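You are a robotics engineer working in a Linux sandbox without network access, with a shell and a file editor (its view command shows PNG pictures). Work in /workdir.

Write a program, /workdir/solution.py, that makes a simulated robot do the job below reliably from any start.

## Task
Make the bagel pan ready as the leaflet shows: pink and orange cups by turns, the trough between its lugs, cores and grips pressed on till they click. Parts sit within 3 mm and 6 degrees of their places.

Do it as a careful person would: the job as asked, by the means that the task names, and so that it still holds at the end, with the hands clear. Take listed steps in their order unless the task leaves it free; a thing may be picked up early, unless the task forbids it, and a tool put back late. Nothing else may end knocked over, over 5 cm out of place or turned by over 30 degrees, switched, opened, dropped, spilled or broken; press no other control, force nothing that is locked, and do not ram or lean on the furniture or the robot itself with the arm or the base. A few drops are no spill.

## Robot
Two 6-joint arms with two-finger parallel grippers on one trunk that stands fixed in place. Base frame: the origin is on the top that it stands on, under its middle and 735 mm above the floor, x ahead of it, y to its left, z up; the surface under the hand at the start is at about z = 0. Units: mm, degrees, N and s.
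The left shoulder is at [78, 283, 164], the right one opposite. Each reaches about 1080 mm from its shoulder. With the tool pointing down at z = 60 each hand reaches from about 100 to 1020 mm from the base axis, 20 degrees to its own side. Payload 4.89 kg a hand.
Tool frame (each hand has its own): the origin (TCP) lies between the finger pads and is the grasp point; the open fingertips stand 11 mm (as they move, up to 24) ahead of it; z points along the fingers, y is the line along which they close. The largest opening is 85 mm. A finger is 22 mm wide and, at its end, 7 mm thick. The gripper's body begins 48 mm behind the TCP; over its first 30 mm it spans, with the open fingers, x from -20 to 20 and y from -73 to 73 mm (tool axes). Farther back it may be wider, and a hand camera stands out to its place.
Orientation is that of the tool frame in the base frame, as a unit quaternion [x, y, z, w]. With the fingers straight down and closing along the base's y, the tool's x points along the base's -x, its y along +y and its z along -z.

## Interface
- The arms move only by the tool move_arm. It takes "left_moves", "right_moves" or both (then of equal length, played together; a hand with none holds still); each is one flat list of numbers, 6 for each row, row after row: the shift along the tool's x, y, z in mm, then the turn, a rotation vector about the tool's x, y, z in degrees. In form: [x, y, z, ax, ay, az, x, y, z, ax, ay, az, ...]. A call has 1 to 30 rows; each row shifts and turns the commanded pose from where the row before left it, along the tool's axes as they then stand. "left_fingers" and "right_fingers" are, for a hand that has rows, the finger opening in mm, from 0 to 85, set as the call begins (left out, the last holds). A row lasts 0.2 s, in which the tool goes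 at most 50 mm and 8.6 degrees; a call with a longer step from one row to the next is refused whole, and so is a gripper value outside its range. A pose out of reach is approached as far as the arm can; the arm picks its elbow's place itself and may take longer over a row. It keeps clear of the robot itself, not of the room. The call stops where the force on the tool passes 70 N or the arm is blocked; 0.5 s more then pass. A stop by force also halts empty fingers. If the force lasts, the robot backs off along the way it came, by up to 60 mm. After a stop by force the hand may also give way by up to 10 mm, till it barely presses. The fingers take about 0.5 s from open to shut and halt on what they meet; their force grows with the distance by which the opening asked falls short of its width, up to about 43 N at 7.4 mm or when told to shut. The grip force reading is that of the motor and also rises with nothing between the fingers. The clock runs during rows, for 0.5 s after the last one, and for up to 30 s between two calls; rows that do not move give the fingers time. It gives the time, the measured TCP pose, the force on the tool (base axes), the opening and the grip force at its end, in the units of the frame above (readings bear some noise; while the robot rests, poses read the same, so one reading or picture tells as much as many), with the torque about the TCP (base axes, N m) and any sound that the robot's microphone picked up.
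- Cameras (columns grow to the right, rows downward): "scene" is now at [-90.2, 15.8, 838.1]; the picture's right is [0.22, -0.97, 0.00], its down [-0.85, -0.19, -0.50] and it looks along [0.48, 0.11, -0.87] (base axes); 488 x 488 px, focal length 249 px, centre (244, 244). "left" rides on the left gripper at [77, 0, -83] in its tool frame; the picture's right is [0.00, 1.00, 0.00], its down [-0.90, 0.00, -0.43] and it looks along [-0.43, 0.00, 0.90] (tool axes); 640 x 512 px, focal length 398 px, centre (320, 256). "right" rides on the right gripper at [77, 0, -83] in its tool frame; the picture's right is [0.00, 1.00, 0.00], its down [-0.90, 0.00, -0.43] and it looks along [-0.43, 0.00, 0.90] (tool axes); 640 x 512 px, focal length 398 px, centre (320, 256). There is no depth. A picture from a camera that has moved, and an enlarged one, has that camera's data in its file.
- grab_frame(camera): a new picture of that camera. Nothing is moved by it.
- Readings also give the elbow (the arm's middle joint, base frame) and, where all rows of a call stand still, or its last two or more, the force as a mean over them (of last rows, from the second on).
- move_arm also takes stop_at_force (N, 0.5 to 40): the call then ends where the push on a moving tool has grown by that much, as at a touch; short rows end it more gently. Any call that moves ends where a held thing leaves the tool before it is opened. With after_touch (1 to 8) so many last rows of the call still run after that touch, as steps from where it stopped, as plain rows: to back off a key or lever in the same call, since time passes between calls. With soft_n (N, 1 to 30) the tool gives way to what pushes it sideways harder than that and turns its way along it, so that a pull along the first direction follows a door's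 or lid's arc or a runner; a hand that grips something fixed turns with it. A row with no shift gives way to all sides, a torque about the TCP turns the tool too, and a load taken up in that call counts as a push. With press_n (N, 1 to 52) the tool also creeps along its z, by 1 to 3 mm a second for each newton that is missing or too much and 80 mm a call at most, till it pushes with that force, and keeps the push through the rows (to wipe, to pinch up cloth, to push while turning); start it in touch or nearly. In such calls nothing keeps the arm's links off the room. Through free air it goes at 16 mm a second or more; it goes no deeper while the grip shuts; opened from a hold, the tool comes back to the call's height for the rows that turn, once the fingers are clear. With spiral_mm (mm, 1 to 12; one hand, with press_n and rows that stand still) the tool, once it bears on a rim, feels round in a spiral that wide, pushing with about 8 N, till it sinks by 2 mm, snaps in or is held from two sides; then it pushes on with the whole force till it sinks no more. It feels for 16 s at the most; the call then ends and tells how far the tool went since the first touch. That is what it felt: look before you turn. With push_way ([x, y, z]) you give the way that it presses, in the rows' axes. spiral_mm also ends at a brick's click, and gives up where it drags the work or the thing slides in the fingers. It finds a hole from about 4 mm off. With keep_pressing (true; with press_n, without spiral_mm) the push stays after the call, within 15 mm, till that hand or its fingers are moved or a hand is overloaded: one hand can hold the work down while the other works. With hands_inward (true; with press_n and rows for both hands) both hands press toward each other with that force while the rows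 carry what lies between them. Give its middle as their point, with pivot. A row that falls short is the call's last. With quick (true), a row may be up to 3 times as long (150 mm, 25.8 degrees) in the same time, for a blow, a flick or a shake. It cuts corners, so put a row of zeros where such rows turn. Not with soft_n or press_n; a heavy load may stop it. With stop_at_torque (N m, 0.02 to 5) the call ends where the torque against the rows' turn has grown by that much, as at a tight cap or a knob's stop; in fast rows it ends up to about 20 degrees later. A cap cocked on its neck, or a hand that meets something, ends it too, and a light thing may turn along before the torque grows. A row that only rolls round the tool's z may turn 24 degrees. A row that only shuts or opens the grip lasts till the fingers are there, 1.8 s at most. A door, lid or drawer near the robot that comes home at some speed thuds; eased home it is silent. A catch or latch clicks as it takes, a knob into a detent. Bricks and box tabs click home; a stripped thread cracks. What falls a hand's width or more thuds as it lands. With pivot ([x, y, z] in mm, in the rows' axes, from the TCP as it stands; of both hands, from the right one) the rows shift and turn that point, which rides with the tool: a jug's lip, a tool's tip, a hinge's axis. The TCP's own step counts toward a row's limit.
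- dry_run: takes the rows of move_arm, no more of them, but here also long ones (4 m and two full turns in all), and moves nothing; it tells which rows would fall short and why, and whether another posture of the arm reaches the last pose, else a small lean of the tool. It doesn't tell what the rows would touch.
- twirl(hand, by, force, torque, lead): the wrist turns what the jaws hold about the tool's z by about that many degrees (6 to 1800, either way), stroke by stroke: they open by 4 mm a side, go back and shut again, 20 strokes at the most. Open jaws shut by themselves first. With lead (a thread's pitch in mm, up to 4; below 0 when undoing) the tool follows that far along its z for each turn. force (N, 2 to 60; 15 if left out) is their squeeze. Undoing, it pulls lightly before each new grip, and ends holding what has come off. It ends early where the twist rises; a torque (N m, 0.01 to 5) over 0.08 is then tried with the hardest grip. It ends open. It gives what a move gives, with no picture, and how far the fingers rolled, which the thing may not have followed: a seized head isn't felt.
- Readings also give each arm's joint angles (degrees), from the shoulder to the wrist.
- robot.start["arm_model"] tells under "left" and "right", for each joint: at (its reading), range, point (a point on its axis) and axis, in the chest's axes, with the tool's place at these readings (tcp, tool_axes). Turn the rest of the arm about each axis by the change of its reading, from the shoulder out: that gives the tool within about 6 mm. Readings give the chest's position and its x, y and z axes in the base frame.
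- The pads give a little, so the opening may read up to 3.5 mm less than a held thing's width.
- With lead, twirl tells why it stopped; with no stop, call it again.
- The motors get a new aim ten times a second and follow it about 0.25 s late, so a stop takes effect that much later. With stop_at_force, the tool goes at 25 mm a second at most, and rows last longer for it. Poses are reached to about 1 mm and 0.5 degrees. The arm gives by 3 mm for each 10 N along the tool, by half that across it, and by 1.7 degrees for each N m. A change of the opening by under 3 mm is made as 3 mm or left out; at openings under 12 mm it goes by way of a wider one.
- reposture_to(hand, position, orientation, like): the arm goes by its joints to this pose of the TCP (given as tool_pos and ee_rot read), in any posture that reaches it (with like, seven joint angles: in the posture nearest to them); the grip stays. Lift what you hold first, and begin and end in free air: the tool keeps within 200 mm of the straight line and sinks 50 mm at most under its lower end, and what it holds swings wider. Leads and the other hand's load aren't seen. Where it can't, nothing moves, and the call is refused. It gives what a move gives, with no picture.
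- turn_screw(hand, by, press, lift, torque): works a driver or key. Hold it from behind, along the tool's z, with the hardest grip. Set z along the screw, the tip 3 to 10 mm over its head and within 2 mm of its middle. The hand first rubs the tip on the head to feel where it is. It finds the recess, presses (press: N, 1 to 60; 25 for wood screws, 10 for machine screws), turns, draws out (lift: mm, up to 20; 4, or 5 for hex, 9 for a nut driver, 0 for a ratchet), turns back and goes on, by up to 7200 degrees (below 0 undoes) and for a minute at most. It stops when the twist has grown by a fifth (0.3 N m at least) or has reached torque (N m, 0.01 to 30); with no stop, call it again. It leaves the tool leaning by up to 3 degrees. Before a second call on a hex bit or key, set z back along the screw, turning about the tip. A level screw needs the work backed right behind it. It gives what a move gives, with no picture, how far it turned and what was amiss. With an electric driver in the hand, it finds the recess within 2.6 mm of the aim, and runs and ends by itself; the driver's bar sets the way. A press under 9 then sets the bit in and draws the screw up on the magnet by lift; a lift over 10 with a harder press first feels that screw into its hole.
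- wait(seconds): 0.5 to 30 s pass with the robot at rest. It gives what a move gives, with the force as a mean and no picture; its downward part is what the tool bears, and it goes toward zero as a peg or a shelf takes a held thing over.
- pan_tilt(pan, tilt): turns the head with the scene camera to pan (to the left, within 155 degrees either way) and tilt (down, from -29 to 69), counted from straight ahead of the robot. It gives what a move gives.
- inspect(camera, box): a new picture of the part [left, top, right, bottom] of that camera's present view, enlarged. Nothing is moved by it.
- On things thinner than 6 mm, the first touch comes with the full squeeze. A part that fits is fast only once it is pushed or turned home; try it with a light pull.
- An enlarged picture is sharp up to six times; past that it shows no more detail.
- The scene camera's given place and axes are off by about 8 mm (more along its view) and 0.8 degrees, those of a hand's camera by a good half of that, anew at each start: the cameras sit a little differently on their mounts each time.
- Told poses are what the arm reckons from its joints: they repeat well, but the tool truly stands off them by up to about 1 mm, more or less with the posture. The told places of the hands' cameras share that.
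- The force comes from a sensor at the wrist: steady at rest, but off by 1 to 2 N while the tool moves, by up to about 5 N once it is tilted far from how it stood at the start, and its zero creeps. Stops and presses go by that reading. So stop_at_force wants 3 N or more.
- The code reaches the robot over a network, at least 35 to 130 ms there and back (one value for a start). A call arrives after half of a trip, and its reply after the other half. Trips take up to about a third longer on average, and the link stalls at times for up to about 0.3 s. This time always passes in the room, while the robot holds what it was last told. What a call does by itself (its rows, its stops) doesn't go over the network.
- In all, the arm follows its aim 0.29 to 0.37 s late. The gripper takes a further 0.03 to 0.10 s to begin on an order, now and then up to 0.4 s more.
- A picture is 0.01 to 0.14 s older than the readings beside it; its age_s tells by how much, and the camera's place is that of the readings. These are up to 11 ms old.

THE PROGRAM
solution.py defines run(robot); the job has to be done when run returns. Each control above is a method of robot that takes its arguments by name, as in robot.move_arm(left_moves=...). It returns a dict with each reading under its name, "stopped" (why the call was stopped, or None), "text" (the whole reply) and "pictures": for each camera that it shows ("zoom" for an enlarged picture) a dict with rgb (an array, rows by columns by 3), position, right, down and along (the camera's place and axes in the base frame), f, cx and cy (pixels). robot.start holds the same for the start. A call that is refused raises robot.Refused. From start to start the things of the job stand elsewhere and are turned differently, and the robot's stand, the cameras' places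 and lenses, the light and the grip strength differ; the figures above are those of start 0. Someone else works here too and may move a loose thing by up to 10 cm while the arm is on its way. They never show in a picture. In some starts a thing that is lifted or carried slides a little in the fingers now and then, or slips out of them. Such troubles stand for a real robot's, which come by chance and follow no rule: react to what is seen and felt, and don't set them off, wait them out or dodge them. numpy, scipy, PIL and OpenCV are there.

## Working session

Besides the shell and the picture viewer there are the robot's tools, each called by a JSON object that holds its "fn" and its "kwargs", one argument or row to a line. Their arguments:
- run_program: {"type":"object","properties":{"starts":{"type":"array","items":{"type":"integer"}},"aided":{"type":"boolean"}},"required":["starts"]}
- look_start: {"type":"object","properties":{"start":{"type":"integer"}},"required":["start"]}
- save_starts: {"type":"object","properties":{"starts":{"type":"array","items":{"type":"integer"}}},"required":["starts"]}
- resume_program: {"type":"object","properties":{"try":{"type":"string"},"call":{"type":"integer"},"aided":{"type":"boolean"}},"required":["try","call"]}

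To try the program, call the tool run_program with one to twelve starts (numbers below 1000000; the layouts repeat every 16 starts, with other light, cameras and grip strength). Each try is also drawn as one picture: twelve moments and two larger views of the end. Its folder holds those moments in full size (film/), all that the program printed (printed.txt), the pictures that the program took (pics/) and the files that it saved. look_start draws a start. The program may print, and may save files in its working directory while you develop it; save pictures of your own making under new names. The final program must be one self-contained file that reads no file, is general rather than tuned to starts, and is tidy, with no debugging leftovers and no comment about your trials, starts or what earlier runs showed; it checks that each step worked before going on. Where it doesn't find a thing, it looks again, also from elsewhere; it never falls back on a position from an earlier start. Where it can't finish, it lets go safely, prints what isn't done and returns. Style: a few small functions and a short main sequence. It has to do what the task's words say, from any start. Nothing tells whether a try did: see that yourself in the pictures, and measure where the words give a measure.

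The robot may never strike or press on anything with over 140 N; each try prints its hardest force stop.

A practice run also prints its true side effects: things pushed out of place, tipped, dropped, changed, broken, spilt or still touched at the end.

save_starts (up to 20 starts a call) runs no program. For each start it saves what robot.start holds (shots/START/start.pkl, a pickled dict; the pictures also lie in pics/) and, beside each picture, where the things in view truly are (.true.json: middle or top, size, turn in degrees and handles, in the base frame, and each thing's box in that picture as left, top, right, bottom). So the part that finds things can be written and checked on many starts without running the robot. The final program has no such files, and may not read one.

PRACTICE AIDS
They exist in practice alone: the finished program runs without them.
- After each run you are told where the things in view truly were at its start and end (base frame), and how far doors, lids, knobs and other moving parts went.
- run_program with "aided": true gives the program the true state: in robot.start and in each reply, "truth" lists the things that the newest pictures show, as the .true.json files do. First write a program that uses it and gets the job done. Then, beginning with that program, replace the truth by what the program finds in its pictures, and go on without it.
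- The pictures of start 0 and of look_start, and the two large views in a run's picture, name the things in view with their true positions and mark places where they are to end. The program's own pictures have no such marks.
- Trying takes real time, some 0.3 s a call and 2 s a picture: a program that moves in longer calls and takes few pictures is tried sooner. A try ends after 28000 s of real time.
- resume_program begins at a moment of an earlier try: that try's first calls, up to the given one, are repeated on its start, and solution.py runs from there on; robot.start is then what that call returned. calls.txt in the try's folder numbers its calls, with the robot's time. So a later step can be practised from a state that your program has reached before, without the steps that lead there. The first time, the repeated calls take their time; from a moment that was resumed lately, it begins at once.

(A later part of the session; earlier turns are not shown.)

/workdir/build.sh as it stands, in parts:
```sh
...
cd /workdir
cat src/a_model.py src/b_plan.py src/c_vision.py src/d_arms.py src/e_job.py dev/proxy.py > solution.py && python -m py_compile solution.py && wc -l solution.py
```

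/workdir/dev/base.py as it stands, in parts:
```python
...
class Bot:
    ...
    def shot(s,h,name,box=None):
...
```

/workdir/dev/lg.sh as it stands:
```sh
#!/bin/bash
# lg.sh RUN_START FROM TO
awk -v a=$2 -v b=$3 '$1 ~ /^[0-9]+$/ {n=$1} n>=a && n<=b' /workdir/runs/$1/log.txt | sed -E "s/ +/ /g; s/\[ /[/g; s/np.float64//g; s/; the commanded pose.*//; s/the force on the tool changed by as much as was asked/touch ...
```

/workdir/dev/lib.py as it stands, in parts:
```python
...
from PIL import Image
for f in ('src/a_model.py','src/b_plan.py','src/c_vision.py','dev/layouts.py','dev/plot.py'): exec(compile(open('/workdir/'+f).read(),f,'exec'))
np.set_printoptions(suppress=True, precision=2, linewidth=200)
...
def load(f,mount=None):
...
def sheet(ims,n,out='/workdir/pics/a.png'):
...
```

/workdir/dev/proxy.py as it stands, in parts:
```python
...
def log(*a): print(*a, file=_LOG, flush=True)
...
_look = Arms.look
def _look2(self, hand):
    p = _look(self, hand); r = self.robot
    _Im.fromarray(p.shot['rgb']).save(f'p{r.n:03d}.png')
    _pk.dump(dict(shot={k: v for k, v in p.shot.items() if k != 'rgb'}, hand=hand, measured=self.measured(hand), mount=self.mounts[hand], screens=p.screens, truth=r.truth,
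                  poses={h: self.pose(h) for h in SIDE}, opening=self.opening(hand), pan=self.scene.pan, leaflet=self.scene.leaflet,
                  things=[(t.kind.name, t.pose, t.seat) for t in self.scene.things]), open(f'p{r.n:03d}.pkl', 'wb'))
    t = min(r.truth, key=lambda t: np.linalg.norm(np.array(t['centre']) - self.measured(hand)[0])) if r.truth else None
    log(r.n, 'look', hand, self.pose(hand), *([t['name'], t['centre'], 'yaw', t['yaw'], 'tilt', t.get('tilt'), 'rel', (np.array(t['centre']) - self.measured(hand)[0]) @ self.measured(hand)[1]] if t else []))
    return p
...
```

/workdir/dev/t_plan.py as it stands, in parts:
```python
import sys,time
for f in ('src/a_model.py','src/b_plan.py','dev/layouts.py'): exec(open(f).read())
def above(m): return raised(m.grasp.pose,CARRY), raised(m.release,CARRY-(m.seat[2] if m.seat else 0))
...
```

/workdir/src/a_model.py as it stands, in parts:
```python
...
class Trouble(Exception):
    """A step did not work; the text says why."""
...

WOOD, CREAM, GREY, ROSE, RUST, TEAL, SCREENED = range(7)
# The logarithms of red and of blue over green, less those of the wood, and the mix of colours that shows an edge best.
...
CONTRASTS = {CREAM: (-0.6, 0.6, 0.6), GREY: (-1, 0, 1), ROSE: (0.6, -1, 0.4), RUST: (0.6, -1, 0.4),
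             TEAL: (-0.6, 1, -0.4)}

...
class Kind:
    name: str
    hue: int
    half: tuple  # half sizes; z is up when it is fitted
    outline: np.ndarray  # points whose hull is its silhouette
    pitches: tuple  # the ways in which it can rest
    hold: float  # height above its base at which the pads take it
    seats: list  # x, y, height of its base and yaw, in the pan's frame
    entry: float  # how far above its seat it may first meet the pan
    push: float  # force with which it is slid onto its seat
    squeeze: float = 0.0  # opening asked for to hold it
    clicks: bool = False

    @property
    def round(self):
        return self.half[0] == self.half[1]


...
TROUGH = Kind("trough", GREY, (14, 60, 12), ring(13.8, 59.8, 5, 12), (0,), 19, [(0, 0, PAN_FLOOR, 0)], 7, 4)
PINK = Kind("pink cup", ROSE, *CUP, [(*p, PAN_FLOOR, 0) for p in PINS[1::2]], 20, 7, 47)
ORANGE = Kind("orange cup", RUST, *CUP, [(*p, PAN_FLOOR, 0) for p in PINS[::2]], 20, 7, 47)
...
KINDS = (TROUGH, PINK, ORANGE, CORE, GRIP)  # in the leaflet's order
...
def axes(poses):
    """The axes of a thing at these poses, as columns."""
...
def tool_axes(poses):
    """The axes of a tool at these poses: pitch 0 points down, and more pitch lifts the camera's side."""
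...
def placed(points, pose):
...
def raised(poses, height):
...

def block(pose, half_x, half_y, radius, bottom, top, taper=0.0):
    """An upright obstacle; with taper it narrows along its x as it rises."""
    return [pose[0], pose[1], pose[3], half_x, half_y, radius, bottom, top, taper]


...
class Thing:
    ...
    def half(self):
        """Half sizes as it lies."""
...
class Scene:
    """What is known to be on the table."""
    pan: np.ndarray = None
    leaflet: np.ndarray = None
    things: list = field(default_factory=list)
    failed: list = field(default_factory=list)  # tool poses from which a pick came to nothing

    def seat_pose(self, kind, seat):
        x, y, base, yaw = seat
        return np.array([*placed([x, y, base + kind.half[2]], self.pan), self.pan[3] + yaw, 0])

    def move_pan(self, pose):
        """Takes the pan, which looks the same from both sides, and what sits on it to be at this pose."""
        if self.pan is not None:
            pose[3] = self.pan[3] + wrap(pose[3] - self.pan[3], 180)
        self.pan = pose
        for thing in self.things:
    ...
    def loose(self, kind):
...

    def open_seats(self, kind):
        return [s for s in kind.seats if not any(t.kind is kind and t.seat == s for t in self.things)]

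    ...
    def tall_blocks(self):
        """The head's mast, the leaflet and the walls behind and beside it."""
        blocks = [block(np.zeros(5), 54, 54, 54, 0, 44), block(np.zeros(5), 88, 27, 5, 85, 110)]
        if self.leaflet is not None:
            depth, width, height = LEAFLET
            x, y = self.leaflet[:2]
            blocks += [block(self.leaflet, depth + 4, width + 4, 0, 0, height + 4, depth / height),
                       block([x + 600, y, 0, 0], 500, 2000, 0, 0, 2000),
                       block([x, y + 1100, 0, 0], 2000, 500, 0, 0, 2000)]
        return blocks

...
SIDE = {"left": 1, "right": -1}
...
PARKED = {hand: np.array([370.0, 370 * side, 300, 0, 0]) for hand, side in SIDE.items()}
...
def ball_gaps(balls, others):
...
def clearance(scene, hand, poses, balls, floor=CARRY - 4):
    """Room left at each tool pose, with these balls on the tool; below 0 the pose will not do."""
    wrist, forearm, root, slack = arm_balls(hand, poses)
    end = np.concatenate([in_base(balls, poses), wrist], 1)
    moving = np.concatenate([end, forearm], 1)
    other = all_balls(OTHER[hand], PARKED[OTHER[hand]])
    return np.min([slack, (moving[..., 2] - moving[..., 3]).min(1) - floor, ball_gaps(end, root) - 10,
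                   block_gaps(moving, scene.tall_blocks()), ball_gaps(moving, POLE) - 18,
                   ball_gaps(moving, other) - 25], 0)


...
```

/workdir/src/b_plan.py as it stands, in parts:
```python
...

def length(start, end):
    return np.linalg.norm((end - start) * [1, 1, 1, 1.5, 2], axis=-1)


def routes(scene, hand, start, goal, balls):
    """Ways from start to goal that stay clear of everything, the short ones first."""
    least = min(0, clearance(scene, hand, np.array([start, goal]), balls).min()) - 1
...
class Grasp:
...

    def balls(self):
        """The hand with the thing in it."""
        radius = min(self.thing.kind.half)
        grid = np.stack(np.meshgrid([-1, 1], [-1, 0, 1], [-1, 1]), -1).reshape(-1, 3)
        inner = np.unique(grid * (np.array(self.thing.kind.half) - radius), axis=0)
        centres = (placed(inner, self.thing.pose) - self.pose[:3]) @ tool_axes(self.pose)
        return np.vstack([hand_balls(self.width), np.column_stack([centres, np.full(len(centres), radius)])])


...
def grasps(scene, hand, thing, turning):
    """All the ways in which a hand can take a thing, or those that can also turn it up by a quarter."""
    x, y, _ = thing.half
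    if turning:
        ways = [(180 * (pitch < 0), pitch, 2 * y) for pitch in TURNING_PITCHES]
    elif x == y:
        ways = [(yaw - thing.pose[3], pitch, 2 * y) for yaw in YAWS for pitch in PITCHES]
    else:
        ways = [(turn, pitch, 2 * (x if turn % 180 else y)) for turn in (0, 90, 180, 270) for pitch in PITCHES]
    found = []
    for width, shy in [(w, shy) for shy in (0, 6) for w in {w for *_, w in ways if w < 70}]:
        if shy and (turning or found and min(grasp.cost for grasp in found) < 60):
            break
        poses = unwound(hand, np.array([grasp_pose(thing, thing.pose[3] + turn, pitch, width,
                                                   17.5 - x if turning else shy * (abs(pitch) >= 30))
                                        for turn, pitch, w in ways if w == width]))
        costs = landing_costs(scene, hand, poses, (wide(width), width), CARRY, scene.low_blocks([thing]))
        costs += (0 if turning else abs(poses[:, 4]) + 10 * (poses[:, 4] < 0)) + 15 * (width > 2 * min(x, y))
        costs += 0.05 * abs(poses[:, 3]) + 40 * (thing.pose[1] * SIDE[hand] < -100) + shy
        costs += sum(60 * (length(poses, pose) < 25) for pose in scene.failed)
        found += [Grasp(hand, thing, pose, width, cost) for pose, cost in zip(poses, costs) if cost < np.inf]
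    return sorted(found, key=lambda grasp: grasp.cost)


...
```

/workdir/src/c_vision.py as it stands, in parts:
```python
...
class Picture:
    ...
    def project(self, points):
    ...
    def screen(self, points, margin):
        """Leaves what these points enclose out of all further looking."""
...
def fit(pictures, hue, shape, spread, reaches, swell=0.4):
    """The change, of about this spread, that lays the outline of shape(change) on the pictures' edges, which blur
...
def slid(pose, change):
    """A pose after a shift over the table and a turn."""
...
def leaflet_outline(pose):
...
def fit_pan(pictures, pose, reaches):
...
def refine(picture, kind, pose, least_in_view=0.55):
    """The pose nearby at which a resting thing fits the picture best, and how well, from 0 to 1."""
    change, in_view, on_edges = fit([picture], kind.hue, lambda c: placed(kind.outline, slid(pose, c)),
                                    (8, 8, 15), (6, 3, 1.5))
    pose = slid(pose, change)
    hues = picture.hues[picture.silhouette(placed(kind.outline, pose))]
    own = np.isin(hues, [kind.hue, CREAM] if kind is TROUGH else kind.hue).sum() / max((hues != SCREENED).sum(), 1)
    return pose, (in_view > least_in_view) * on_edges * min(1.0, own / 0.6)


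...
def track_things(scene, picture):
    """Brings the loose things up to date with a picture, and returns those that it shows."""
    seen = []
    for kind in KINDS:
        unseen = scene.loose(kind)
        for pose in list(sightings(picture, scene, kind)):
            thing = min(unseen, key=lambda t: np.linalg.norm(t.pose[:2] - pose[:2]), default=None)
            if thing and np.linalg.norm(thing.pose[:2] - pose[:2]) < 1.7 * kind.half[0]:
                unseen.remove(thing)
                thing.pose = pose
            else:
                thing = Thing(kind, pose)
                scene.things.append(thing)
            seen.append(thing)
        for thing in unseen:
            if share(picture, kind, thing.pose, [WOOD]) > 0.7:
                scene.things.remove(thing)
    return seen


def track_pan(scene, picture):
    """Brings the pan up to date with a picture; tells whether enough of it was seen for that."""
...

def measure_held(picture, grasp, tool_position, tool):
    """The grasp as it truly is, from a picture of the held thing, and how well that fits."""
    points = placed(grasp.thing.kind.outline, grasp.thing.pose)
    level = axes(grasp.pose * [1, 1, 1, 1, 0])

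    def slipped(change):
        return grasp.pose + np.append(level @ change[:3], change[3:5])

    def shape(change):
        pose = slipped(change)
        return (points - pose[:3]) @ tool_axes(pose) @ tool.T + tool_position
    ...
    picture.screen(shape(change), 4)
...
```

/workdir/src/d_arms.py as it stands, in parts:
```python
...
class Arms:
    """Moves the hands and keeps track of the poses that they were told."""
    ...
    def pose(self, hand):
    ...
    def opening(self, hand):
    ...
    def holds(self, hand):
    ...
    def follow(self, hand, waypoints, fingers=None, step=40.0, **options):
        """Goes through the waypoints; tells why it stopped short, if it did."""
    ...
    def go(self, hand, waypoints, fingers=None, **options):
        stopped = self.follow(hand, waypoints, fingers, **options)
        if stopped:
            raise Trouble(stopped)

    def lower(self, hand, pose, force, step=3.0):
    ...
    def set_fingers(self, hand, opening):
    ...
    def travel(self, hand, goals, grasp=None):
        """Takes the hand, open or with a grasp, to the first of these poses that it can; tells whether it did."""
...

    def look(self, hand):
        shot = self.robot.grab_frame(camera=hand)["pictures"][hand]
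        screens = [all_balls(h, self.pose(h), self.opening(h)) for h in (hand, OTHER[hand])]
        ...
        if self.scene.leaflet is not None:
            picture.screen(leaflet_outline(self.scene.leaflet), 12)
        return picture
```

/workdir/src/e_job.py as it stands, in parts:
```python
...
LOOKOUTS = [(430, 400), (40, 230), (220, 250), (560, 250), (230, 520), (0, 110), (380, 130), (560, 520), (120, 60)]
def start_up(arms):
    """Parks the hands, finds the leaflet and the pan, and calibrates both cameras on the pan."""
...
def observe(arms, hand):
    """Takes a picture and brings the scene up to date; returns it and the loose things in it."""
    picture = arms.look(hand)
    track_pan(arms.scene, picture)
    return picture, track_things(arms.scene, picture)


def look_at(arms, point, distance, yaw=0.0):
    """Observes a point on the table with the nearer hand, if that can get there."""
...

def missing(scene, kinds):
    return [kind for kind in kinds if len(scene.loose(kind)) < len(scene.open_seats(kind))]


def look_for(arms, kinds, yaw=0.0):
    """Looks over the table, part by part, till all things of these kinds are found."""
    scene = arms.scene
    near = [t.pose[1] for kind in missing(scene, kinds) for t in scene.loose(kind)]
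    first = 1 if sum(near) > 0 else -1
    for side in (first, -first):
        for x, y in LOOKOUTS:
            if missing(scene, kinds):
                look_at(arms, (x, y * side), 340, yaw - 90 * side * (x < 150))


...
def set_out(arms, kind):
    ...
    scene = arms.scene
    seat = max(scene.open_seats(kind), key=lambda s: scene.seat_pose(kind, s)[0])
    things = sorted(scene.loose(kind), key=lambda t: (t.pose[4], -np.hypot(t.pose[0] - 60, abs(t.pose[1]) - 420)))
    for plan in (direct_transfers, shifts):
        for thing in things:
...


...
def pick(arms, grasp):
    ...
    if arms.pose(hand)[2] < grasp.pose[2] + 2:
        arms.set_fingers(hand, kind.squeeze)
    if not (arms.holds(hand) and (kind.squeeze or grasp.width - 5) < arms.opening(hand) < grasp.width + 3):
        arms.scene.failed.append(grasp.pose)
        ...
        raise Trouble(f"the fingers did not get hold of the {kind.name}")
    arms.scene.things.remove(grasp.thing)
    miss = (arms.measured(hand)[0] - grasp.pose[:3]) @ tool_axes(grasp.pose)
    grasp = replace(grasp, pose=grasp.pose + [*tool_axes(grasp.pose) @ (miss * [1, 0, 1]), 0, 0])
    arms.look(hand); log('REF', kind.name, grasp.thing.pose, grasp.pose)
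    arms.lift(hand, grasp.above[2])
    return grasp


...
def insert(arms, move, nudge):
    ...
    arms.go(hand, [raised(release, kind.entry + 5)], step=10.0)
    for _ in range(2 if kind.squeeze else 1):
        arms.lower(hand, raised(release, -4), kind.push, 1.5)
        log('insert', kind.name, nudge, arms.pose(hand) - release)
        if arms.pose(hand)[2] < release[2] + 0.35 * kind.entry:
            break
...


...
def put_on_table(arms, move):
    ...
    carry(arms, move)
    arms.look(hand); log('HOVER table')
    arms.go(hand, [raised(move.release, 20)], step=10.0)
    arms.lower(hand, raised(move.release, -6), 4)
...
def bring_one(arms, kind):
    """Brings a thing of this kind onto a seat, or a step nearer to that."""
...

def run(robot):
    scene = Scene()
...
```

```bash
cd /workdir && python3 - <<'EOF'
s=open('src/a_model.py').read()
s=s.replace('''    squeeze: float = 0.0  # opening asked for to hold it
''','''    gives: float = 0.0  # how far the fingers may sink into it
''')
s=s.replace("20, 7, 47)","20, 7, 30)")
s=s.replace('''    failed: list = field(default_factory=list)  # tool poses from which a pick came to nothing
''','''    failed: list = field(default_factory=list)  # tool poses from which a pick came to nothing
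    blocked: list = field(default_factory=list)  # hands and tool poses at which an arm met something
    last_seen: dict = field(default_factory=dict)  # for a kind, where a thing of it went missing
''')
s=s.replace('''    def open_seats(self, kind):''','''    def failures(self, thing):
        return sum(np.linalg.norm(pose[:2] - thing.pose[:2]) < 25 for pose in self.failed)

    def forget(self, thing):
        self.things.remove(thing)
        self.last_seen[thing.kind] = thing.pose

    def open_seats(self, kind):''')
s=s.replace('''        """The head's mast, the leaflet and the walls behind and beside it."""''','''        """The head's mast, the leaflet, the walls behind and beside it, and the window's sill and frame."""''')
s=s.replace('''                       block([x, y + 1100, 0, 0], 2000, 500, 0, 0, 2000)]''','''                       block([x, y + 1100, 0, 0], 2000, 500, 0, 0, 2000),
                       block([x + 535, y - 1180, 0, 0], 500, 1000, 0, 190, 270),
                       block([x + 570, y - 1180, 0, 0], 500, 1000, 0, 190, 2000)]''')
s=s.replace('''                   ball_gaps(moving, other) - 25], 0)''','''                   ball_gaps(moving, other) - 25, *(length(poses, at) - 35 for h, at in scene.blocked if h == hand)], 0)''')
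s=s.replace('''def block(pose, half_x''','''def length(start, end):
    """How far apart two poses are, with turns counted in."""
    return np.linalg.norm((end - start) * [1, 1, 1, 1.5, 2], axis=-1)


def block(pose, half_x''')
open('src/a_model.py','w').write(s)

s=open('src/b_plan.py').read()
s=s.replace('''def length(start, end):
    return np.linalg.norm((end - start) * [1, 1, 1, 1.5, 2], axis=-1)


''','')
s=s.replace("17.5 - x if turning else","max(17.5 - x, 0) if turning else")
open('src/b_plan.py','w').write(s)

s=open('src/c_vision.py').read()
s=s.replace('''                scene.things.remove(thing)
    return seen''','''                scene.forget(thing)
    return seen''')
s=s[:s.index('def measure_held')].rstrip()+'\n'
open('src/c_vision.py','w').write(s)

s=open('src/d_arms.py').read()
s=s.replace('''        stopped = self.follow(hand, waypoints, fingers, **options)
        if stopped:
            raise Trouble(stopped)
''','''        """Goes through the waypoints; if the arm meets something, it backs off and shuns that pose."""
        path = np.vstack([self.pose(hand), self.path(hand, waypoints, 20, 7.5)])
        stopped = self.follow(hand, waypoints, fingers, **options)
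        if stopped and "left the tool" not in stopped:
            self.scene.blocked.append((hand, self.pose(hand)))
            self.follow(hand, path[np.argmin(length(path, self.pose(hand)))::-1][:5], step=20.0)
        if stopped:
            raise Trouble(stopped)
''')
s=s.replace('''    def look(self, hand):
''','''    def look(self, hand, grasp=None):
        """A picture from a hand's camera, without the robot, the leaflet and what the hand holds."""
''')
s=s.replace('''            picture.screen(leaflet_outline(self.scene.leaflet), 12)
''','''            picture.screen(leaflet_outline(self.scene.leaflet), 12)
        if grasp:
            picture.screen(grasp.outline(self.pose(hand)), 5)
''')
open('src/d_arms.py','w').write(s)

s=open('src/b_plan.py').read()
s=s.replace('''    def balls(self):
''','''    def outline(self, pose):
        """The thing's outline when the tool has this pose."""
        held = (placed(self.thing.kind.outline, self.thing.pose) - self.pose[:3]) @ tool_axes(self.pose)
        return held @ tool_axes(pose).T + pose[:3]

    def balls(self):
''')
open('src/b_plan.py','w').write(s)

s=open('dev/proxy.py').read()
s=s.replace("def _look2(self, hand):\n    p = _look(self, hand)","def _look2(self, hand, grasp=None):\n    p = _look(self, hand, grasp)")
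open('dev/proxy.py','w').write(s)

s=open('src/e_job.py').read()
s=s.replace('''def missing(scene, kinds):
    return [kind for kind in kinds if len(scene.loose(kind)) < len(scene.open_seats(kind))]


def look_for(arms, kinds, yaw=0.0):
    """Looks over the table, part by part, till all things of these kinds are found."""
    scene = arms.scene
    near = [t.pose[1] for kind in missing(scene, kinds) for t in scene.loose(kind)]
    first = 1 if sum(near) > 0 else -1
    for side in (first, -first):
        for x, y in LOOKOUTS:
            if missing(scene, kinds):
                look_at(arms, (x, y * side), 340, yaw - 90 * side * (x < 150))
''','''def missing(scene, kind):
    """Whether fewer things of a kind are known, and worth a try, than its open seats take."""
    return sum(scene.failures(thing) < 2 for thing in scene.loose(kind)) < len(scene.open_seats(kind))


def look_for(arms, kind, yaw=0.0):
    """Looks over the table, part by part, till all things of a kind are found."""
    scene = arms.scene
    hints = [scene.last_seen[kind][:2]] if kind in scene.last_seen else []
    first = 1 if sum(point[1] for point in hints or [t.pose for t in scene.loose(kind)]) > 0 else -1
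    for x, y in hints + [(x, y * side) for side in (first, -first) for x, y in LOOKOUTS]:
        if missing(scene, kind):
            look_at(arms, (x, y), 340, yaw - 90 * np.sign(y) * (x < 150))
''')
s=s.replace('''    things = sorted(scene.loose(kind), key=lambda t: (t.pose[4], -np.hypot(t.pose[0] - 60, abs(t.pose[1]) - 420)))
''','''    things = sorted(scene.loose(kind), key=lambda t: (scene.failures(t), t.pose[4],
                                                      -np.hypot(t.pose[0] - 60, abs(t.pose[1]) - 420)))
''')
s=s.replace('''            scene.things.remove(thing)
            scene.failed.append(grasp.pose)''','''            scene.forget(thing)
            scene.failed.append(grasp.pose)''')
s=s.replace('''        arms.set_fingers(hand, kind.squeeze)
    if not (arms.holds(hand) and (kind.squeeze or grasp.width - 5) < arms.opening(hand) < grasp.width + 3):''','''        arms.set_fingers(hand, 0)
    if not (arms.holds(hand) and -5 - kind.gives < arms.opening(hand) - grasp.width < 3):''')
s=s.replace("    arms.scene.things.remove(grasp.thing)\n","    arms.scene.forget(grasp.thing)\n")
s=s.replace("    arms.look(hand); log('REF', kind.name, grasp.thing.pose, grasp.pose)\n","")
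s=s.replace('''        picture = arms.look(hand)
        measured, quality = measure_held(picture, grasp, *arms.measured(hand))
        log('HOVER', kind.name, np.r_[(measured.pose - grasp.pose)[:3] @ axes(grasp.pose * [1, 1, 1, 1, 0]), (measured.pose - grasp.pose)[3:]], round(quality, 2), fit_pan([picture], scene.pan, (5, 2, 1.5)), scene.pan)
        seen = track_pan(scene, picture)
''','''        seen = track_pan(scene, arms.look(hand, grasp))
''')
s=s.replace('''            picture = arms.look(hand)
            measure_held(picture, grasp, *arms.measured(hand))
            if track_pan(scene, picture):
''','''            if track_pan(scene, arms.look(hand, grasp)):
''')
s=s.replace("range(2 if kind.squeeze else 1)","range(2 if kind.gives else 1)").replace("0.35 * kind.entry","kind.entry / 2")
s=s.replace("    arms.look(hand); log('HOVER table')\n","")
s=s[:s.index('def run(robot)')]+'''def fit_all(arms, kind):
    """Fits the things of a kind one by one, trying again after a trouble."""
    scene, troubles = arms.scene, 0
    while scene.open_seats(kind):
        try:
            look_for(arms, kind, 60.0 * troubles)
            bring_one(arms, kind)
        except Trouble as trouble:
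            log('TROUBLE', trouble)
            troubles += 1
            if troubles > 9:
                raise


def run(robot):
    scene = Scene()
    arms = Arms(robot, scene)
    try:
        start_up(arms)
        for kind in KINDS:
            look_for(arms, kind)
        log('THINGS', [(t.kind.name, t.pose) for t in scene.things])
        for kind in KINDS:
            fit_all(arms, kind)
    except Trouble as trouble:
        print("Not done:", trouble)
    for hand in SIDE:
        look_at(arms, scene.pan[:2] + [0, SIDE[hand] * 1], 300)
        arms.travel(hand, [PARKED[hand]])
'''
open('src/e_job.py','w').write(s)
EOF
grep -n "squeeze\|measure_held" src/*.py; cat > dev/x_cups.py <<'EOF'

def run(robot):
    scene = Scene()
    arms = Arms(robot, scene)
    start_up(arms)
    for kind in (PINK, ORANGE):
        fit_all(arms, kind)
EOF
cat src/a_model.py src/b_plan.py src/c_vision.py src/d_arms.py src/e_job.py dev/x_cups.py dev/proxy.py > solution.py; python3 -c "import ast;ast.parse(open('solution.py').read())"; cat dev/t_plan.py | head -40
```

```text
import sys,time
for f in ('src/a_model.py','src/b_plan.py','dev/layouts.py'): exec(open(f).read())
def above(m): return raised(m.grasp.pose,CARRY), raised(m.release,CARRY-(m.seat[2] if m.seat else 0))
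def simulate(sc,verbose=True):
    cur={h:PARKED[h] for h in SIDE}; out=[]; ok=True
    for kind in KINDS:
        n=0
        while sc.loose(kind) and n<14:
            n+=1; t0=time.time(); seats=sc.open_seats(kind); seats=sorted(seats,key=lambda s:-sc.seat_pose(kind,s)[0])[:1]
            best=None
            def workable(m):
                a,b=above(m); h=m.grasp.hand
                r1=next(routes(sc,h,cur[h],a,hand_balls(wide(m.grasp.width))),None)
                r2=r1 and next(routes(sc,h,a,b,m.grasp.balls()),None)
                m.r=(len(r1 or []),len(r2 or [])); return bool(r2)
            things=sorted(sc.loose(kind),key=lambda t:(t.pose[4],-np.hypot(t.pose[0]-60,abs(t.pose[1])-420)))
            for t in things:
                best=next((m for m in direct_transfers(sc,t,seats)[:6] if workable(m)),None)
                if best: break
            tag=''
            if not best:
                for t in things:
                    best=next((m for m in shifts(sc,t,seats) if workable(m)),None); tag='SHIFT'
                    if best: break
            if not best: print('  FAIL',kind.name,[t.pose for t in things],seats); ok=False; break
            g=best.grasp
            if verbose and (best.cost>45 or tag or max(best.r)>1): print(f'  {kind.name:10s} {g.hand:5s} {np.round(g.thing.pose)} pick {np.round(g.pose[3:])} w{g.width} -> {np.round(best.target[:2])} {np.round(best.release[3:])} cost {g.cost:.0f}/{best.cost:.0f} r{best.r} {tag} {time.time()-t0:.1f}s')
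            g.thing.pose=best.target; g.thing.seat=best.seat; cur[g.hand]=above(best)[1]; cur[OTHER[g.hand]]=PARKED[OTHER[g.hand]]
    return ok
if __name__=='__main__':
    np.set_printoptions(suppress=True)
    for s in map(int,sys.argv[1:]):
        t0=time.time(); print('start',s); simulate(scene_of(layout(s))); print('  time',round(time.time()-t0,1))
```

```bash
cd /workdir && python3 - <<'EOF'
s=open('src/e_job.py').read()
s=s.replace('''    """Whether fewer things of a kind are known, and worth a try, than its open seats take."""
    return sum(scene.failures(thing) < 2 for thing in scene.loose(kind)) < len(scene.open_seats(kind))
''','''    """Whether too few things of a kind are known, or only such as could not be picked."""
    loose = scene.loose(kind)
    return len(loose) < len(scene.open_seats(kind)) or min(map(scene.failures, loose), default=0) > 1
''')
open('src/e_job.py','w').write(s)
EOF
cat src/a_model.py src/b_plan.py src/c_vision.py src/d_arms.py src/e_job.py dev/x_cups.py dev/proxy.py > solution.py
```

```text
(no output)
```

{"fn": "run_program", "kwargs": {
  "starts": [9,8],
  "aided": true
}}

```text
start 9: the program crashed; ended at 1035 s after 792 calls; force stops 0; side effects: none; picture: runs/021_start9/film.png
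truly, at the start (base frame, mm): bagel pan middle [274.0, 105.0, 20.0], turned -81.0 degrees; pink ring cup middle [216.0, 322.0, 12.0], turned -96.0 degrees; orange ring cup middle [315.0, 325.0, 12.0], turned -97.0 degrees; pink ring cup middle [344.0, 444.0, 12.0], turned -75.0 degrees; orange ring cup middle [228.0, 460.0, 12.0], turned 179.0 degrees; pink ring cup middle [407.0, 328.0, 12.0], turned -29.0 degrees; orange ring cup middle [448.0, 456.0, 12.0], turned -84.0 degrees; steam trough middle [384.0, -210.0, 12.0], turned -96.0 degrees; centre core middle [242.0, -223.0, 10.0], turned 103.0 degrees; centre core middle [297.0, -291.0, 10.0], turned 128.0 degrees; handle grip middle [447.0, -76.0, 9.0], turned -16.0 degrees; handle grip middle [556.0, -133.0, 13.0], turned -106.0 degrees; leaflet middle [595.0, 177.0, 133.0], turned -89.0 degrees
truly, at the end (base frame, mm): bagel pan middle [273.0, 105.0, 20.0], turned -81.0 degrees; pink ring cup middle [216.0, 322.0, 12.0], turned -96.0 degrees; orange ring cup middle [315.0, 325.0, 12.0], turned -97.0 degrees; pink ring cup middle [345.0, 450.0, 12.0], turned -78.0 degrees; orange ring cup middle [228.0, 460.0, 12.0], turned 179.0 degrees; pink ring cup middle [332.0, 114.0, 16.0], turned -22.0 degrees; orange ring cup middle [448.0, 456.0, 12.0], turned -84.0 degrees; steam trough middle [384.0, -210.0, 12.0], turned -96.0 degrees; centre core middle [242.0, -223.0, 10.0], turned 103.0 degrees; centre core middle [278.0, -95.0, 17.0], turned -75.0 degrees; centre core middle [297.0, -291.0, 10.0], turned 128.0 degrees; handle grip middle [447.0, -76.0, 9.0], turned -16.0 degrees; handle grip middle [556.0, -133.0, 13.0], turned -106.0 degrees; leaflet middle [595.0, 177.0, 133.0], turned -89.0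 degrees
Traceback (most recent call last):
  File "solution.py", line 1348, in run
    t = _time.time(); _run(_Proxy(robot)); log('real', round(_time.time() - t), 'cpu', round(_time.process_time()))
                      ~~~~^^^^^^^^^^^^^^^
  File "solution.py", line 1310, in run
    fit_all(arms, kind)
    ~~~~~~~^^^^^^^^^^^^
  File "solution.py", line 1281, in fit_all
    bring_one(arms, kind)
    ~~~~~~~~~^^^^^^^^^^^^
  File "solution.py", line 1264, in bring_one
    (put_on_seat if move.seat else put_on_table)(arms, move)
    ~~~~~~~~~~~~~~~~~~~~~~~~~~~~~~~~~~~~~~~~~~~~^^^^^^^^^^^^
  File "solution.py", line 1227, in put_on_seat
    raise Trouble(f"the {kind.name} does not go onto its seat")
<run_path>.Trouble: the pink cup does not go onto its seat

start 8: the program crashed; ended at 1854 s after 1354 calls; force stops 0; side effects: none; picture: runs/021_start8/film.png
truly, at the start (base frame, mm): bagel pan middle [341.0, 11.0, 20.0], turned 90.0 degrees; pink ring cup middle [213.0, 252.0, 12.0], turned -69.0 degrees; orange ring cup middle [373.0, 233.0, 12.0], turned -106.0 degrees; pink ring cup middle [401.0, 325.0, 12.0], turned -92.0 degrees; orange ring cup middle [230.0, 351.0, 12.0], turned -95.0 degrees; pink ring cup middle [497.0, 188.0, 12.0], turned -91.0 degrees; orange ring cup middle [600.0, 314.0, 12.0], turned -56.0 degrees; steam trough middle [429.0, -300.0, 12.0], turned -82.0 degrees; centre core middle [282.0, -219.0, 10.0], turned 42.0 degrees; handle grip middle [463.0, -181.0, 13.0], turned -103.0 degrees; handle grip middle [523.0, -263.0, 9.0], turned 170.0 degrees; leaflet middle [644.0, 7.0, 133.0], turned -89.0 degrees
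truly, at the end (base frame, mm): bagel pan middle [340.0, 11.0, 20.0], turned 90.0 degrees; pink ring cup middle [279.0, -77.0, 16.0], turned -59.0 degrees; orange ring cup middle [373.0, 233.0, 12.0], turned -106.0 degrees; pink ring cup middle [400.0, 10.0, 16.0], turned -105.0 degrees; orange ring cup middle [230.0, 351.0, 12.0], turned -95.0 degrees; pink ring cup middle [509.0, 99.0, 12.0], turned -84.0 degrees; orange ring cup middle [600.0, 314.0, 12.0], turned -56.0 degrees; steam trough middle [429.0, -300.0, 12.0], turned -82.0 degrees; centre core middle [188.0, -147.0, 17.0], turned -85.0 degrees; centre core middle [182.0, -250.0, 17.0], turned -76.0 degrees; centre core middle [170.0, -303.0, 17.0], turned -61.0 degrees; centre core middle [232.0, -342.0, 17.0], turned -86.0 degrees; handle grip middle [463.0, -181.0, 13.0], turned -103.0 degrees; handle grip middle [523.0, -263.0, 9.0], turned 170.0 degrees
Traceback (most recent call last):
  File "solution.py", line 1348, in run
    t = _time.time(); _run(_Proxy(robot)); log('real', round(_time.time() - t), 'cpu', round(_time.process_time()))
                      ~~~~^^^^^^^^^^^^^^^
  File "solution.py", line 1310, in run
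    fit_all(arms, kind)
    ~~~~~~~^^^^^^^^^^^^
  File "solution.py", line 1281, in fit_all
    bring_one(arms, kind)
    ~~~~~~~~~^^^^^^^^^^^^
  File "solution.py", line 1259, in bring_one
    move = set_out(arms, kind)
  File "solution.py", line 1118, in set_out
    raise Trouble(f"no {kind.name} is where a hand can take it")
<run_path>.Trouble: no pink cup is where a hand can take it
```

```bash
cd /workdir; dev/summ.sh 021 | cut -c1-1500; dev/lg.sh 021_start9 40 110 150 | grep -v "look" | cut -c1-130
```

```text
021_start8  | pL {the pink cup is not where it was} | pL 17 17 18 18 18 18 18 18 17 17 18 18 17 17 20 20 {the pink cup does not go onto its seat} | pL 18 18 18 17 18 18 20 20 18 18 18 18 18 18 20 20 {the pink cup does not go onto its seat} | pL 17 18 17 17 17 17 18 18 17 17 18 18 20 20 20 20 {the pink cup does not go onto its seat} | pL 17 17 18 18 17 17 18 18 17 17 18 18 20 20 20 20 {the pink cup does not go onto its seat} | pL 18 18 17 17 18 18 18 18 17 17 18 18 18 18 20 20 {the pink cup does not go onto its seat} | pL 17 -4 | pL 17 17 17 17 17 17 18 18 17 17 18 18 18 18 20 20 {the pink cup does not go onto its seat} {the arm fell short} | pL 17 17 17 17 17 17 18 18 17 17 18 18 18 18 20 20 {the pink cup does not go onto its seat} | pL 17 17 18 18 17 -4 {no pink cup is where a hand can take it}
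021_start9  | pL 17 -4 | pL 18 18 18 17 17 17 18 17 17 17 18 18 20 20 20 20 {the pink cup does not go onto its seat} | pL 17 17 17 17 17 17 18 18 18 18 18 18 20 20 20 20 {the pink cup does not go onto its seat} | pL 17 17 17 17 17 17 17 17 17 17 18 18 20 20 20 20 {the pink cup does not go onto its seat} | pL 18 18 18 18 18 17 18 17 17 17 18 18 20 20 20 20 {the pink cup does not go onto its seat} | pL 17 17 18 18 17 17 17 17 17 17 18 18 15 14 14 14 {the pink cup does not go onto its seat} | pL 17 17 17 17 18 17 17 17 17 17 18 18 20 20 20 20 {the pink cup does not go onto its seat} | pL 17 17 17 17 17 17 18 18 17 17 18 18 20 20 20 20 {the pink cup does not go onto its seat} | pL 17 17 17 17 17 17 18 18 17 17 17 17 20 20 20 20 {the pink cup does not go onto its seat} | pL 17 17 17 17 17 17 18 18 18 18 17 17 18 18 19 19 {the pink cup does not go onto its seat} | pL 17 17 17 17 17 17 18 18 17 17 17 17 20 20 20 20 {the pink cup does not go onto its seat}
40 t56.5 left n23 {f: 85.0} [277.6, 128.8, 195.9] F [0.6, 0.2, 0.0] w 85.2 0.0
43 t60.2 left n12 {f: 85.0} [237.3, 105.0, 193.5] F [0.4, -0.1, 0.3] w 85.2 0.0
46 t66.5 left n9 {f: 74.0} [407.7, 329.2, 84.1] F [0.1, -0.1, 0.0] w 74.4 0.0
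MOVE pink cup left [408.17 329.47 12. 7.75 0. ] [408.17 329.47 30.11 0. 0. ] -> [333.11 114.65 16. 15. 0. ] [333.11 114.65 34.11 7
48 t68.2 left n2 {} [406.9, 328.1, 84.0] F [0.3, 0.2, 0.0] w 74.4 0.0
49 t71.3 left n12 {stop: 7} [407.3, 328.1, 30.7] F [0.2, 0.3, 0.7] w 74.4 0.1
50 t73.5 left n3 {f: 0.0} [407.6, 328.0, 33.5] F [0.2, 0.5, 8.5] w 41.2 36.1
51 t74.8 left n3 {f: 0.0} [407.6, 328.0, 33.5] F [0.4, 0.2, 8.4] w 41.2 36.7
52 t76.4 left n4 {} [406.9, 327.8, 88.3] F [-0.1, 0.5, -0.3] w 41.2 35.7
54 t78.7 left n7 {} [333.4, 114.8, 88.3] F [0.4, 0.6, -0.5] w 41.2 35.9
56 t80.6 left n4 {} [333.8, 114.7, 62.9] F [0.2, 0.3, 0.3] w 41.2 36.7
57 t83.1 left n21 {stop: 7} [334.2, 114.8, 54.1] F [0.7, 0.4, 0.3] w 56.8 40.9 stopped in row 9 : touch
insert pink cup (0, 0) [0.22 0.19 16.6 0.09 0.35]
58 t86.8 left n15 {stop: 7} [334.6, 114.8, 34.5] F [3.3, 1.6, 2.1] w 61.6 40.0
insert pink cup (0, 0) [0.18 0.06 -3.7 0.03 -0.14]
59 t88.4 left n3 {f: 70.0} [334.2, 114.6, 33.8] F [0.7, 0.4, 0.7] w 69.9 0.0
60 t89.9 left n4 {} [333.9, 115.1, 87.3] F [0.1, 0.3, -0.4] w 69.9 0.3
61 t91.5 left n3 {f: 85.0} [333.9, 115.1, 87.2] F [0.0, 0.7, -0.6] w 85.2 0.0
seated pink cup [-0.06 -0.26 0. -1.14 0. ] 0.97
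64 t95.0 left n10 {f: 74.0} [346.8, 444.5, 85.0] F [0.0, -0.2, 0.0] w 74.0 0.0
MOVE pink cup left [344.59 444.75 12. 1.41 0. ] [346.17 444.75 29.98 0. 10. ] -> [227.95 9.33 16. 30. 0. ] [229.34 10.09 33.98 28.
66 t96.6 left n2 {} [346.9, 444.4, 85.0] F [-0.6, 0.0, 0.2] w 74.0 0.0
67 t99.8 left n12 {stop: 7} [345.7, 443.7, 29.9] F [0.1, 0.9, 0.1] w 74.0 0.0
68 t102.0 left n3 {f: 0.0} [346.2, 443.7, 32.4] F [-2.3, -0.8, 7.1] w 41.2 37.1
69 t103.3 left n3 {f: 0.0} [346.2, 443.7, 32.4] F [-2.4, -0.7, 7.1] w 41.2 37.0
70 t104.8 left n4 {} [345.5, 443.8, 86.3] F [-0.5, 0.3, -0.1] w 40.8 36.7
72 t108.4 left n13 {} [230.4, 10.1, 85.9] F [0.0, 0.4, -0.6] w 40.8 36.6
74 t110.3 left n4 {} [230.3, 9.9, 61.0] F [-0.2, 0.1, 0.2] w 40.8 36.7
75 t112.6 left n21 {stop: 7} [230.6, 10.1, 53.9] F [0.1, 0.8, 1.4] w 40.8 36.6 stopped in row 8 : touch
insert pink cup (0, 0) [0.38 0.13 17.5 0.35 -0.4 ]
76 t114.0 left n16 {stop: 7} [230.7, 10.2, 53.9] F [-0.2, 0.7, 1.1] w 40.8 37.2 stopped in row 4 : touch
insert pink cup (0, 0) [0.48 0.23 17.5 0.12 -0.31]
77 t115.3 left n3 {} [230.3, 10.3, 86.1] F [0.3, 0.9, -0.6] w 40.8 36.7
79 t116.6 left n2 {} [230.5, 10.3, 86.0] F [-0.5, 0.8, -0.2] w 40.8 36.9
81 t118.7 left n4 {} [229.8, 10.0, 60.9] F [0.1, 0.4, 0.1] w 40.8 36.6
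82 t121.1 left n21 {stop: 7} [229.9, 9.6, 53.9] F [-0.6, 0.5, 0.7] w 40.8 36.5 stopped in row 9 : touch
insert pink cup (0, 0) [-0.12 -0.36 17.5 0.22 0.24]
83 t122.5 left n16 {stop: 7} [229.9, 9.9, 53.8] F [-0.5, 0.9, 0.8] w 40.8 37.0 stopped in row 4 : touch
insert pink cup (0, 0) [-0.12 -0.06 17.4 0.15 0.24]
84 t123.8 left n3 {} [229.7, 9.5, 86.4] F [0.2, 1.1, -0.5] w 40.8 36.7
86 t125.1 left n2 {} [229.7, 9.3, 86.3] F [0.3, 0.7, -0.7] w 40.8 36.7
88 t127.0 left n4 {} [229.5, 11.4, 61.4] F [-0.8, 0.8, -0.1] w 40.8 37.2
89 t129.4 left n21 {stop: 7} [230.4, 10.1, 53.7] F [0.3, 0.6, 0.9] w 40.8 36.7 stopped in row 9 : touch
insert pink cup (0, 1.3) [1.1 -1.02 17.3 -0.34 -0.29]
90 t130.9 left n16 {stop: 7} [230.3, 10.4, 53.7] F [0.3, -0.1, 0.7] w 40.8 36.3 stopped in row 4 : touch
insert pink cup (0, 1.3) [1. -0.72 17.3 0.04 0.02]
91 t132.2 left n3 {} [229.4, 11.0, 86.1] F [-0.2, 0.6, -0.5] w 40.8 36.9
93 t133.5 left n2 {} [229.7, 10.1, 86.1] F [-0.2, 0.5, -0.8] w 40.8 36.7
95 t135.5 left n4 {} [229.8, 9.2, 60.9] F [-0.3, 0.2, 0.4] w 40.8 36.9
96 t137.8 left n21 {stop: 7} [230.8, 9.7, 54.0] F [-0.3, 1.8, 0.1] w 40.8 36.6 stopped in row 9 : touch
insert pink cup (0, -1.3) [0.04 0.74 17.6 0.11 -0.09]
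97 t139.3 left n16 {stop: 7} [230.8, 9.7, 53.8] F [0.2, 1.7, 0.6] w 40.8 36.7 stopped in row 4 : touch
insert pink cup (0, -1.3) [0.04 0.74 17.4 0.1 -0.15]
98 t140.6 left n3 {} [230.6, 9.6, 86.1] F [0.0, 0.4, -0.3] w 40.8 36.8
100 t141.9 left n2 {} [229.6, 9.3, 87.1] F [-0.3, 0.2, -0.6] w 40.8 36.3
102 t143.9 left n4 {} [230.6, 10.5, 61.6] F [-0.1, 0.3, 0.0] w 40.8 36.2
103 t146.3 left n21 {stop: 7} [231.3, 10.6, 53.7] F [-1.0, 0.4, 0.9] w 40.8 36.7 stopped in row 9 : touch
insert pink cup (1.3, 0) [0.16 0.1 17.3 0.05 0.16]
104 t147.7 left n16 {stop: 7} [231.4, 10.4, 53.7] F [-0.8, 0.7, 0.6] w 40.8 36.8 stopped in row 4 : touch
insert pink cup (1.3, 0) [0.26 -0.1 17.3 0.01 0.05]
105 t149.0 left n3 {} [231.1, 10.6, 86.5] F [-0.5, 0.2, -0.7] w 40.8 36.5
107 t150.3 left n2 {} [230.3, 9.4, 86.4] F [-0.3, 0.6, -0.4] w 40.8 37.1
109 t152.2 left n4 {} [228.1, 9.7, 61.3] F [-0.3, 0.0, 0.0] w 40.8 36.0
110 t154.5 left n21 {stop: 7} [229.2, 9.5, 54.6] F [0.5, 1.4, 0.5] w 40.8 36.2 stopped in row 8 : touch
insert pink cup (-1.3, 0) [0.35 0.25 18.2 0.01 0.05]
```

```bash
cd /workdir && cat > dev/v13.py <<'EOF'
exec(open('/workdir/dev/lib.py').read())
import re
ims=[]
for d in sorted(glob.glob('runs/01[6-9]_*')):
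    last=None
    for l in open(d+'/log.txt'):
        if ' look ' in l: last=int(l.split()[0])
        if l.startswith('seated trough'):
            p=load(f'{d}/p{last:03d}.pkl'); t=[t for t in p.scene.things if t.kind is TROUGH][0]
            c=p.project(t.pose[:3]).astype(int); im=np.pad(p.shot['rgb'],((200,200),(200,200),(0,0)))
            ims.append(im[c[1]+60:c[1]+340,c[0]+20:c[0]+380]); print(p.file,l.strip(),p.d['poses'][p.d['hand']])
sheet(ims,4)
EOF
python3 dev/v13.py
```

```text
runs/017_start0/p064.pkl seated trough [ 1.67  0.01  0.   -2.23  0.  ] 0.01 [328.24 119.91  87.55  90.65   0.16]
runs/017_start1/p064.pkl seated trough [ 0.87  0.63  0.   -0.09  0.  ] 0.48 [327.41 -31.03  87.58 -85.59  -0.09]
runs/017_start6/p067.pkl seated trough [-0.4  -0.19  0.   -0.38  0.  ] 0.23 [363.6  105.06  88.14 -80.51   0.01]
runs/017_start7/p082.pkl seated trough [ 0.05 -1.37  0.    0.39  0.  ] 0.29 [394.94  45.99  87.73 -86.76   0.4 ]
runs/019_start2/p064.pkl seated trough [-0.92  0.06  0.    0.08  0.  ] 0.22 [233.92  30.01  88.5   11.82  -0.16]
runs/019_start3/p102.pkl seated trough [-0.14 -0.19  0.   -0.58  0.  ] 0.06 [237.53   8.26  87.49  91.99  19.97]
runs/019_start5/p064.pkl seated trough [ 1.71 -0.83  0.    2.4   0.  ] 0.06 [277.61 -45.03  87.93 -85.71  -0.14]
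runs/019_start8/p088.pkl seated trough [-0.3   0.25  0.    0.09  0.  ] 0.04 [339.76  10.83  87.64 -90.11   0.08]
runs/019_start9/p070.pkl seated trough [ 1.27 -0.82  0.    0.12  0.  ] 0.21 [274.1  105.    88.73 -80.9    0.  ]
```

View /workdir/pics/a.png

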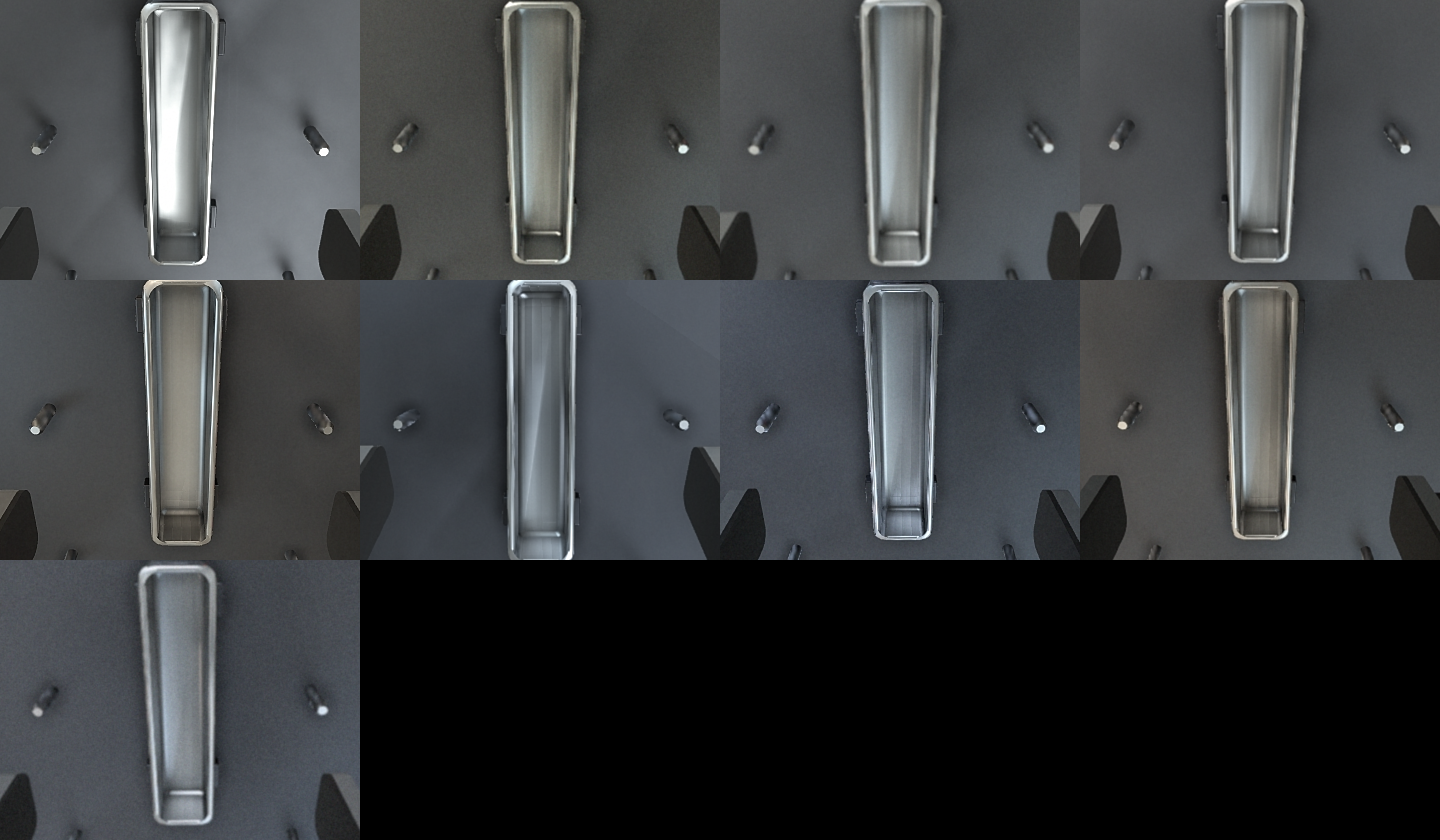

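```bash
cd /workdir && python3 - <<'EOF'
s=open('src/a_model.py').read()
s=s.replace("WOOD, CREAM, GREY, ROSE, RUST, TEAL, SCREENED = range(7)","WOOD, CREAM, GREY, ROSE, RUST, TEAL, SCREENED, SHINY = range(8)")
s=s.replace("TEAL: (-0.6, 1, -0.4)}","TEAL: (-0.6, 1, -0.4), SHINY: (0.1, 0.1, 0.1)}")
open('src/a_model.py','w').write(s)
s=open('src/c_vision.py').read()
s=s.replace('''    change, in_view, on_edges = fit([picture], kind.hue, lambda c: placed(kind.outline, slid(pose, c)),
                                    (8, 8, 15), (6, 3, 1.5))''','''    hue = SHINY if kind is TROUGH and pose[2] > kind.half[2] + 2 else kind.hue
    change, in_view, on_edges = fit([picture], hue, lambda c: placed(kind.outline, slid(pose, c)),
                                    (8, 8, 15), (6, 3, 1.5))''')
open('src/c_vision.py','w').write(s)
EOF
cat > dev/v14.py <<'EOF'
exec(open('/workdir/dev/lib.py').read())
for d in sorted(glob.glob('runs/01[6-9]_*')):
    last=None
    for l in open(d+'/log.txt'):
        if ' look ' in l: last=int(l.split()[0])
        if l.startswith('seated trough'):
            p=load(f'{d}/p{last:03d}.pkl'); t=[t for t in p.scene.things if t.kind is TROUGH][0]
            track_pan(p.scene,p)
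            out=[]
            for dz in (0,6):
                q,qq=refine(p,TROUGH,raised(t.pose,dz),0.3); out.append(((q-t.pose)[:3]@axes(t.pose))[:2].round(1).tolist()+[round((q-t.pose)[3],1),round(qq,2)])
            q,qq=refine(p,TROUGH,t.pose+[40,0,0,30,0],0.3)
            print(d,*[np.array(o) for o in out],round(qq,2))
EOF
python3 dev/v14.py
```

```text
runs/017_start0 [ 0.6 -0.4  0.1  0.8] [ 0.7  -1.5  -0.    0.55] 0.06
runs/017_start1 [ 0.6  -0.2  -0.2   0.87] [ 0.7   0.9  -0.1   0.65] 0.04
runs/017_start6 [-0.6   0.5  -0.3   0.92] [-0.7   1.7  -0.3   0.75] 0.02
runs/017_start7 [-0.2  -0.6   0.3   0.86] [-0.4   0.5   0.4   0.62] 0.08
runs/019_start2 [-0.4  -0.5  -0.1   0.91] [-0.4  -1.6  -0.1   0.74] 0.07
runs/019_start3 [-0.1   0.2  -0.3   0.83] [-0.2  0.9 -0.3  0.8] 0.06
runs/019_start5 [0.4 0.1 0.  0.9] [0.5  1.3  0.1  0.67] 0.08
runs/019_start8 [-0.3   0.2   0.    0.91] [-0.2   1.2   0.1   0.72] 0.07
runs/019_start9 [0.4  0.2  0.3  0.92] [0.6  1.4  0.3  0.74] 0.04
```

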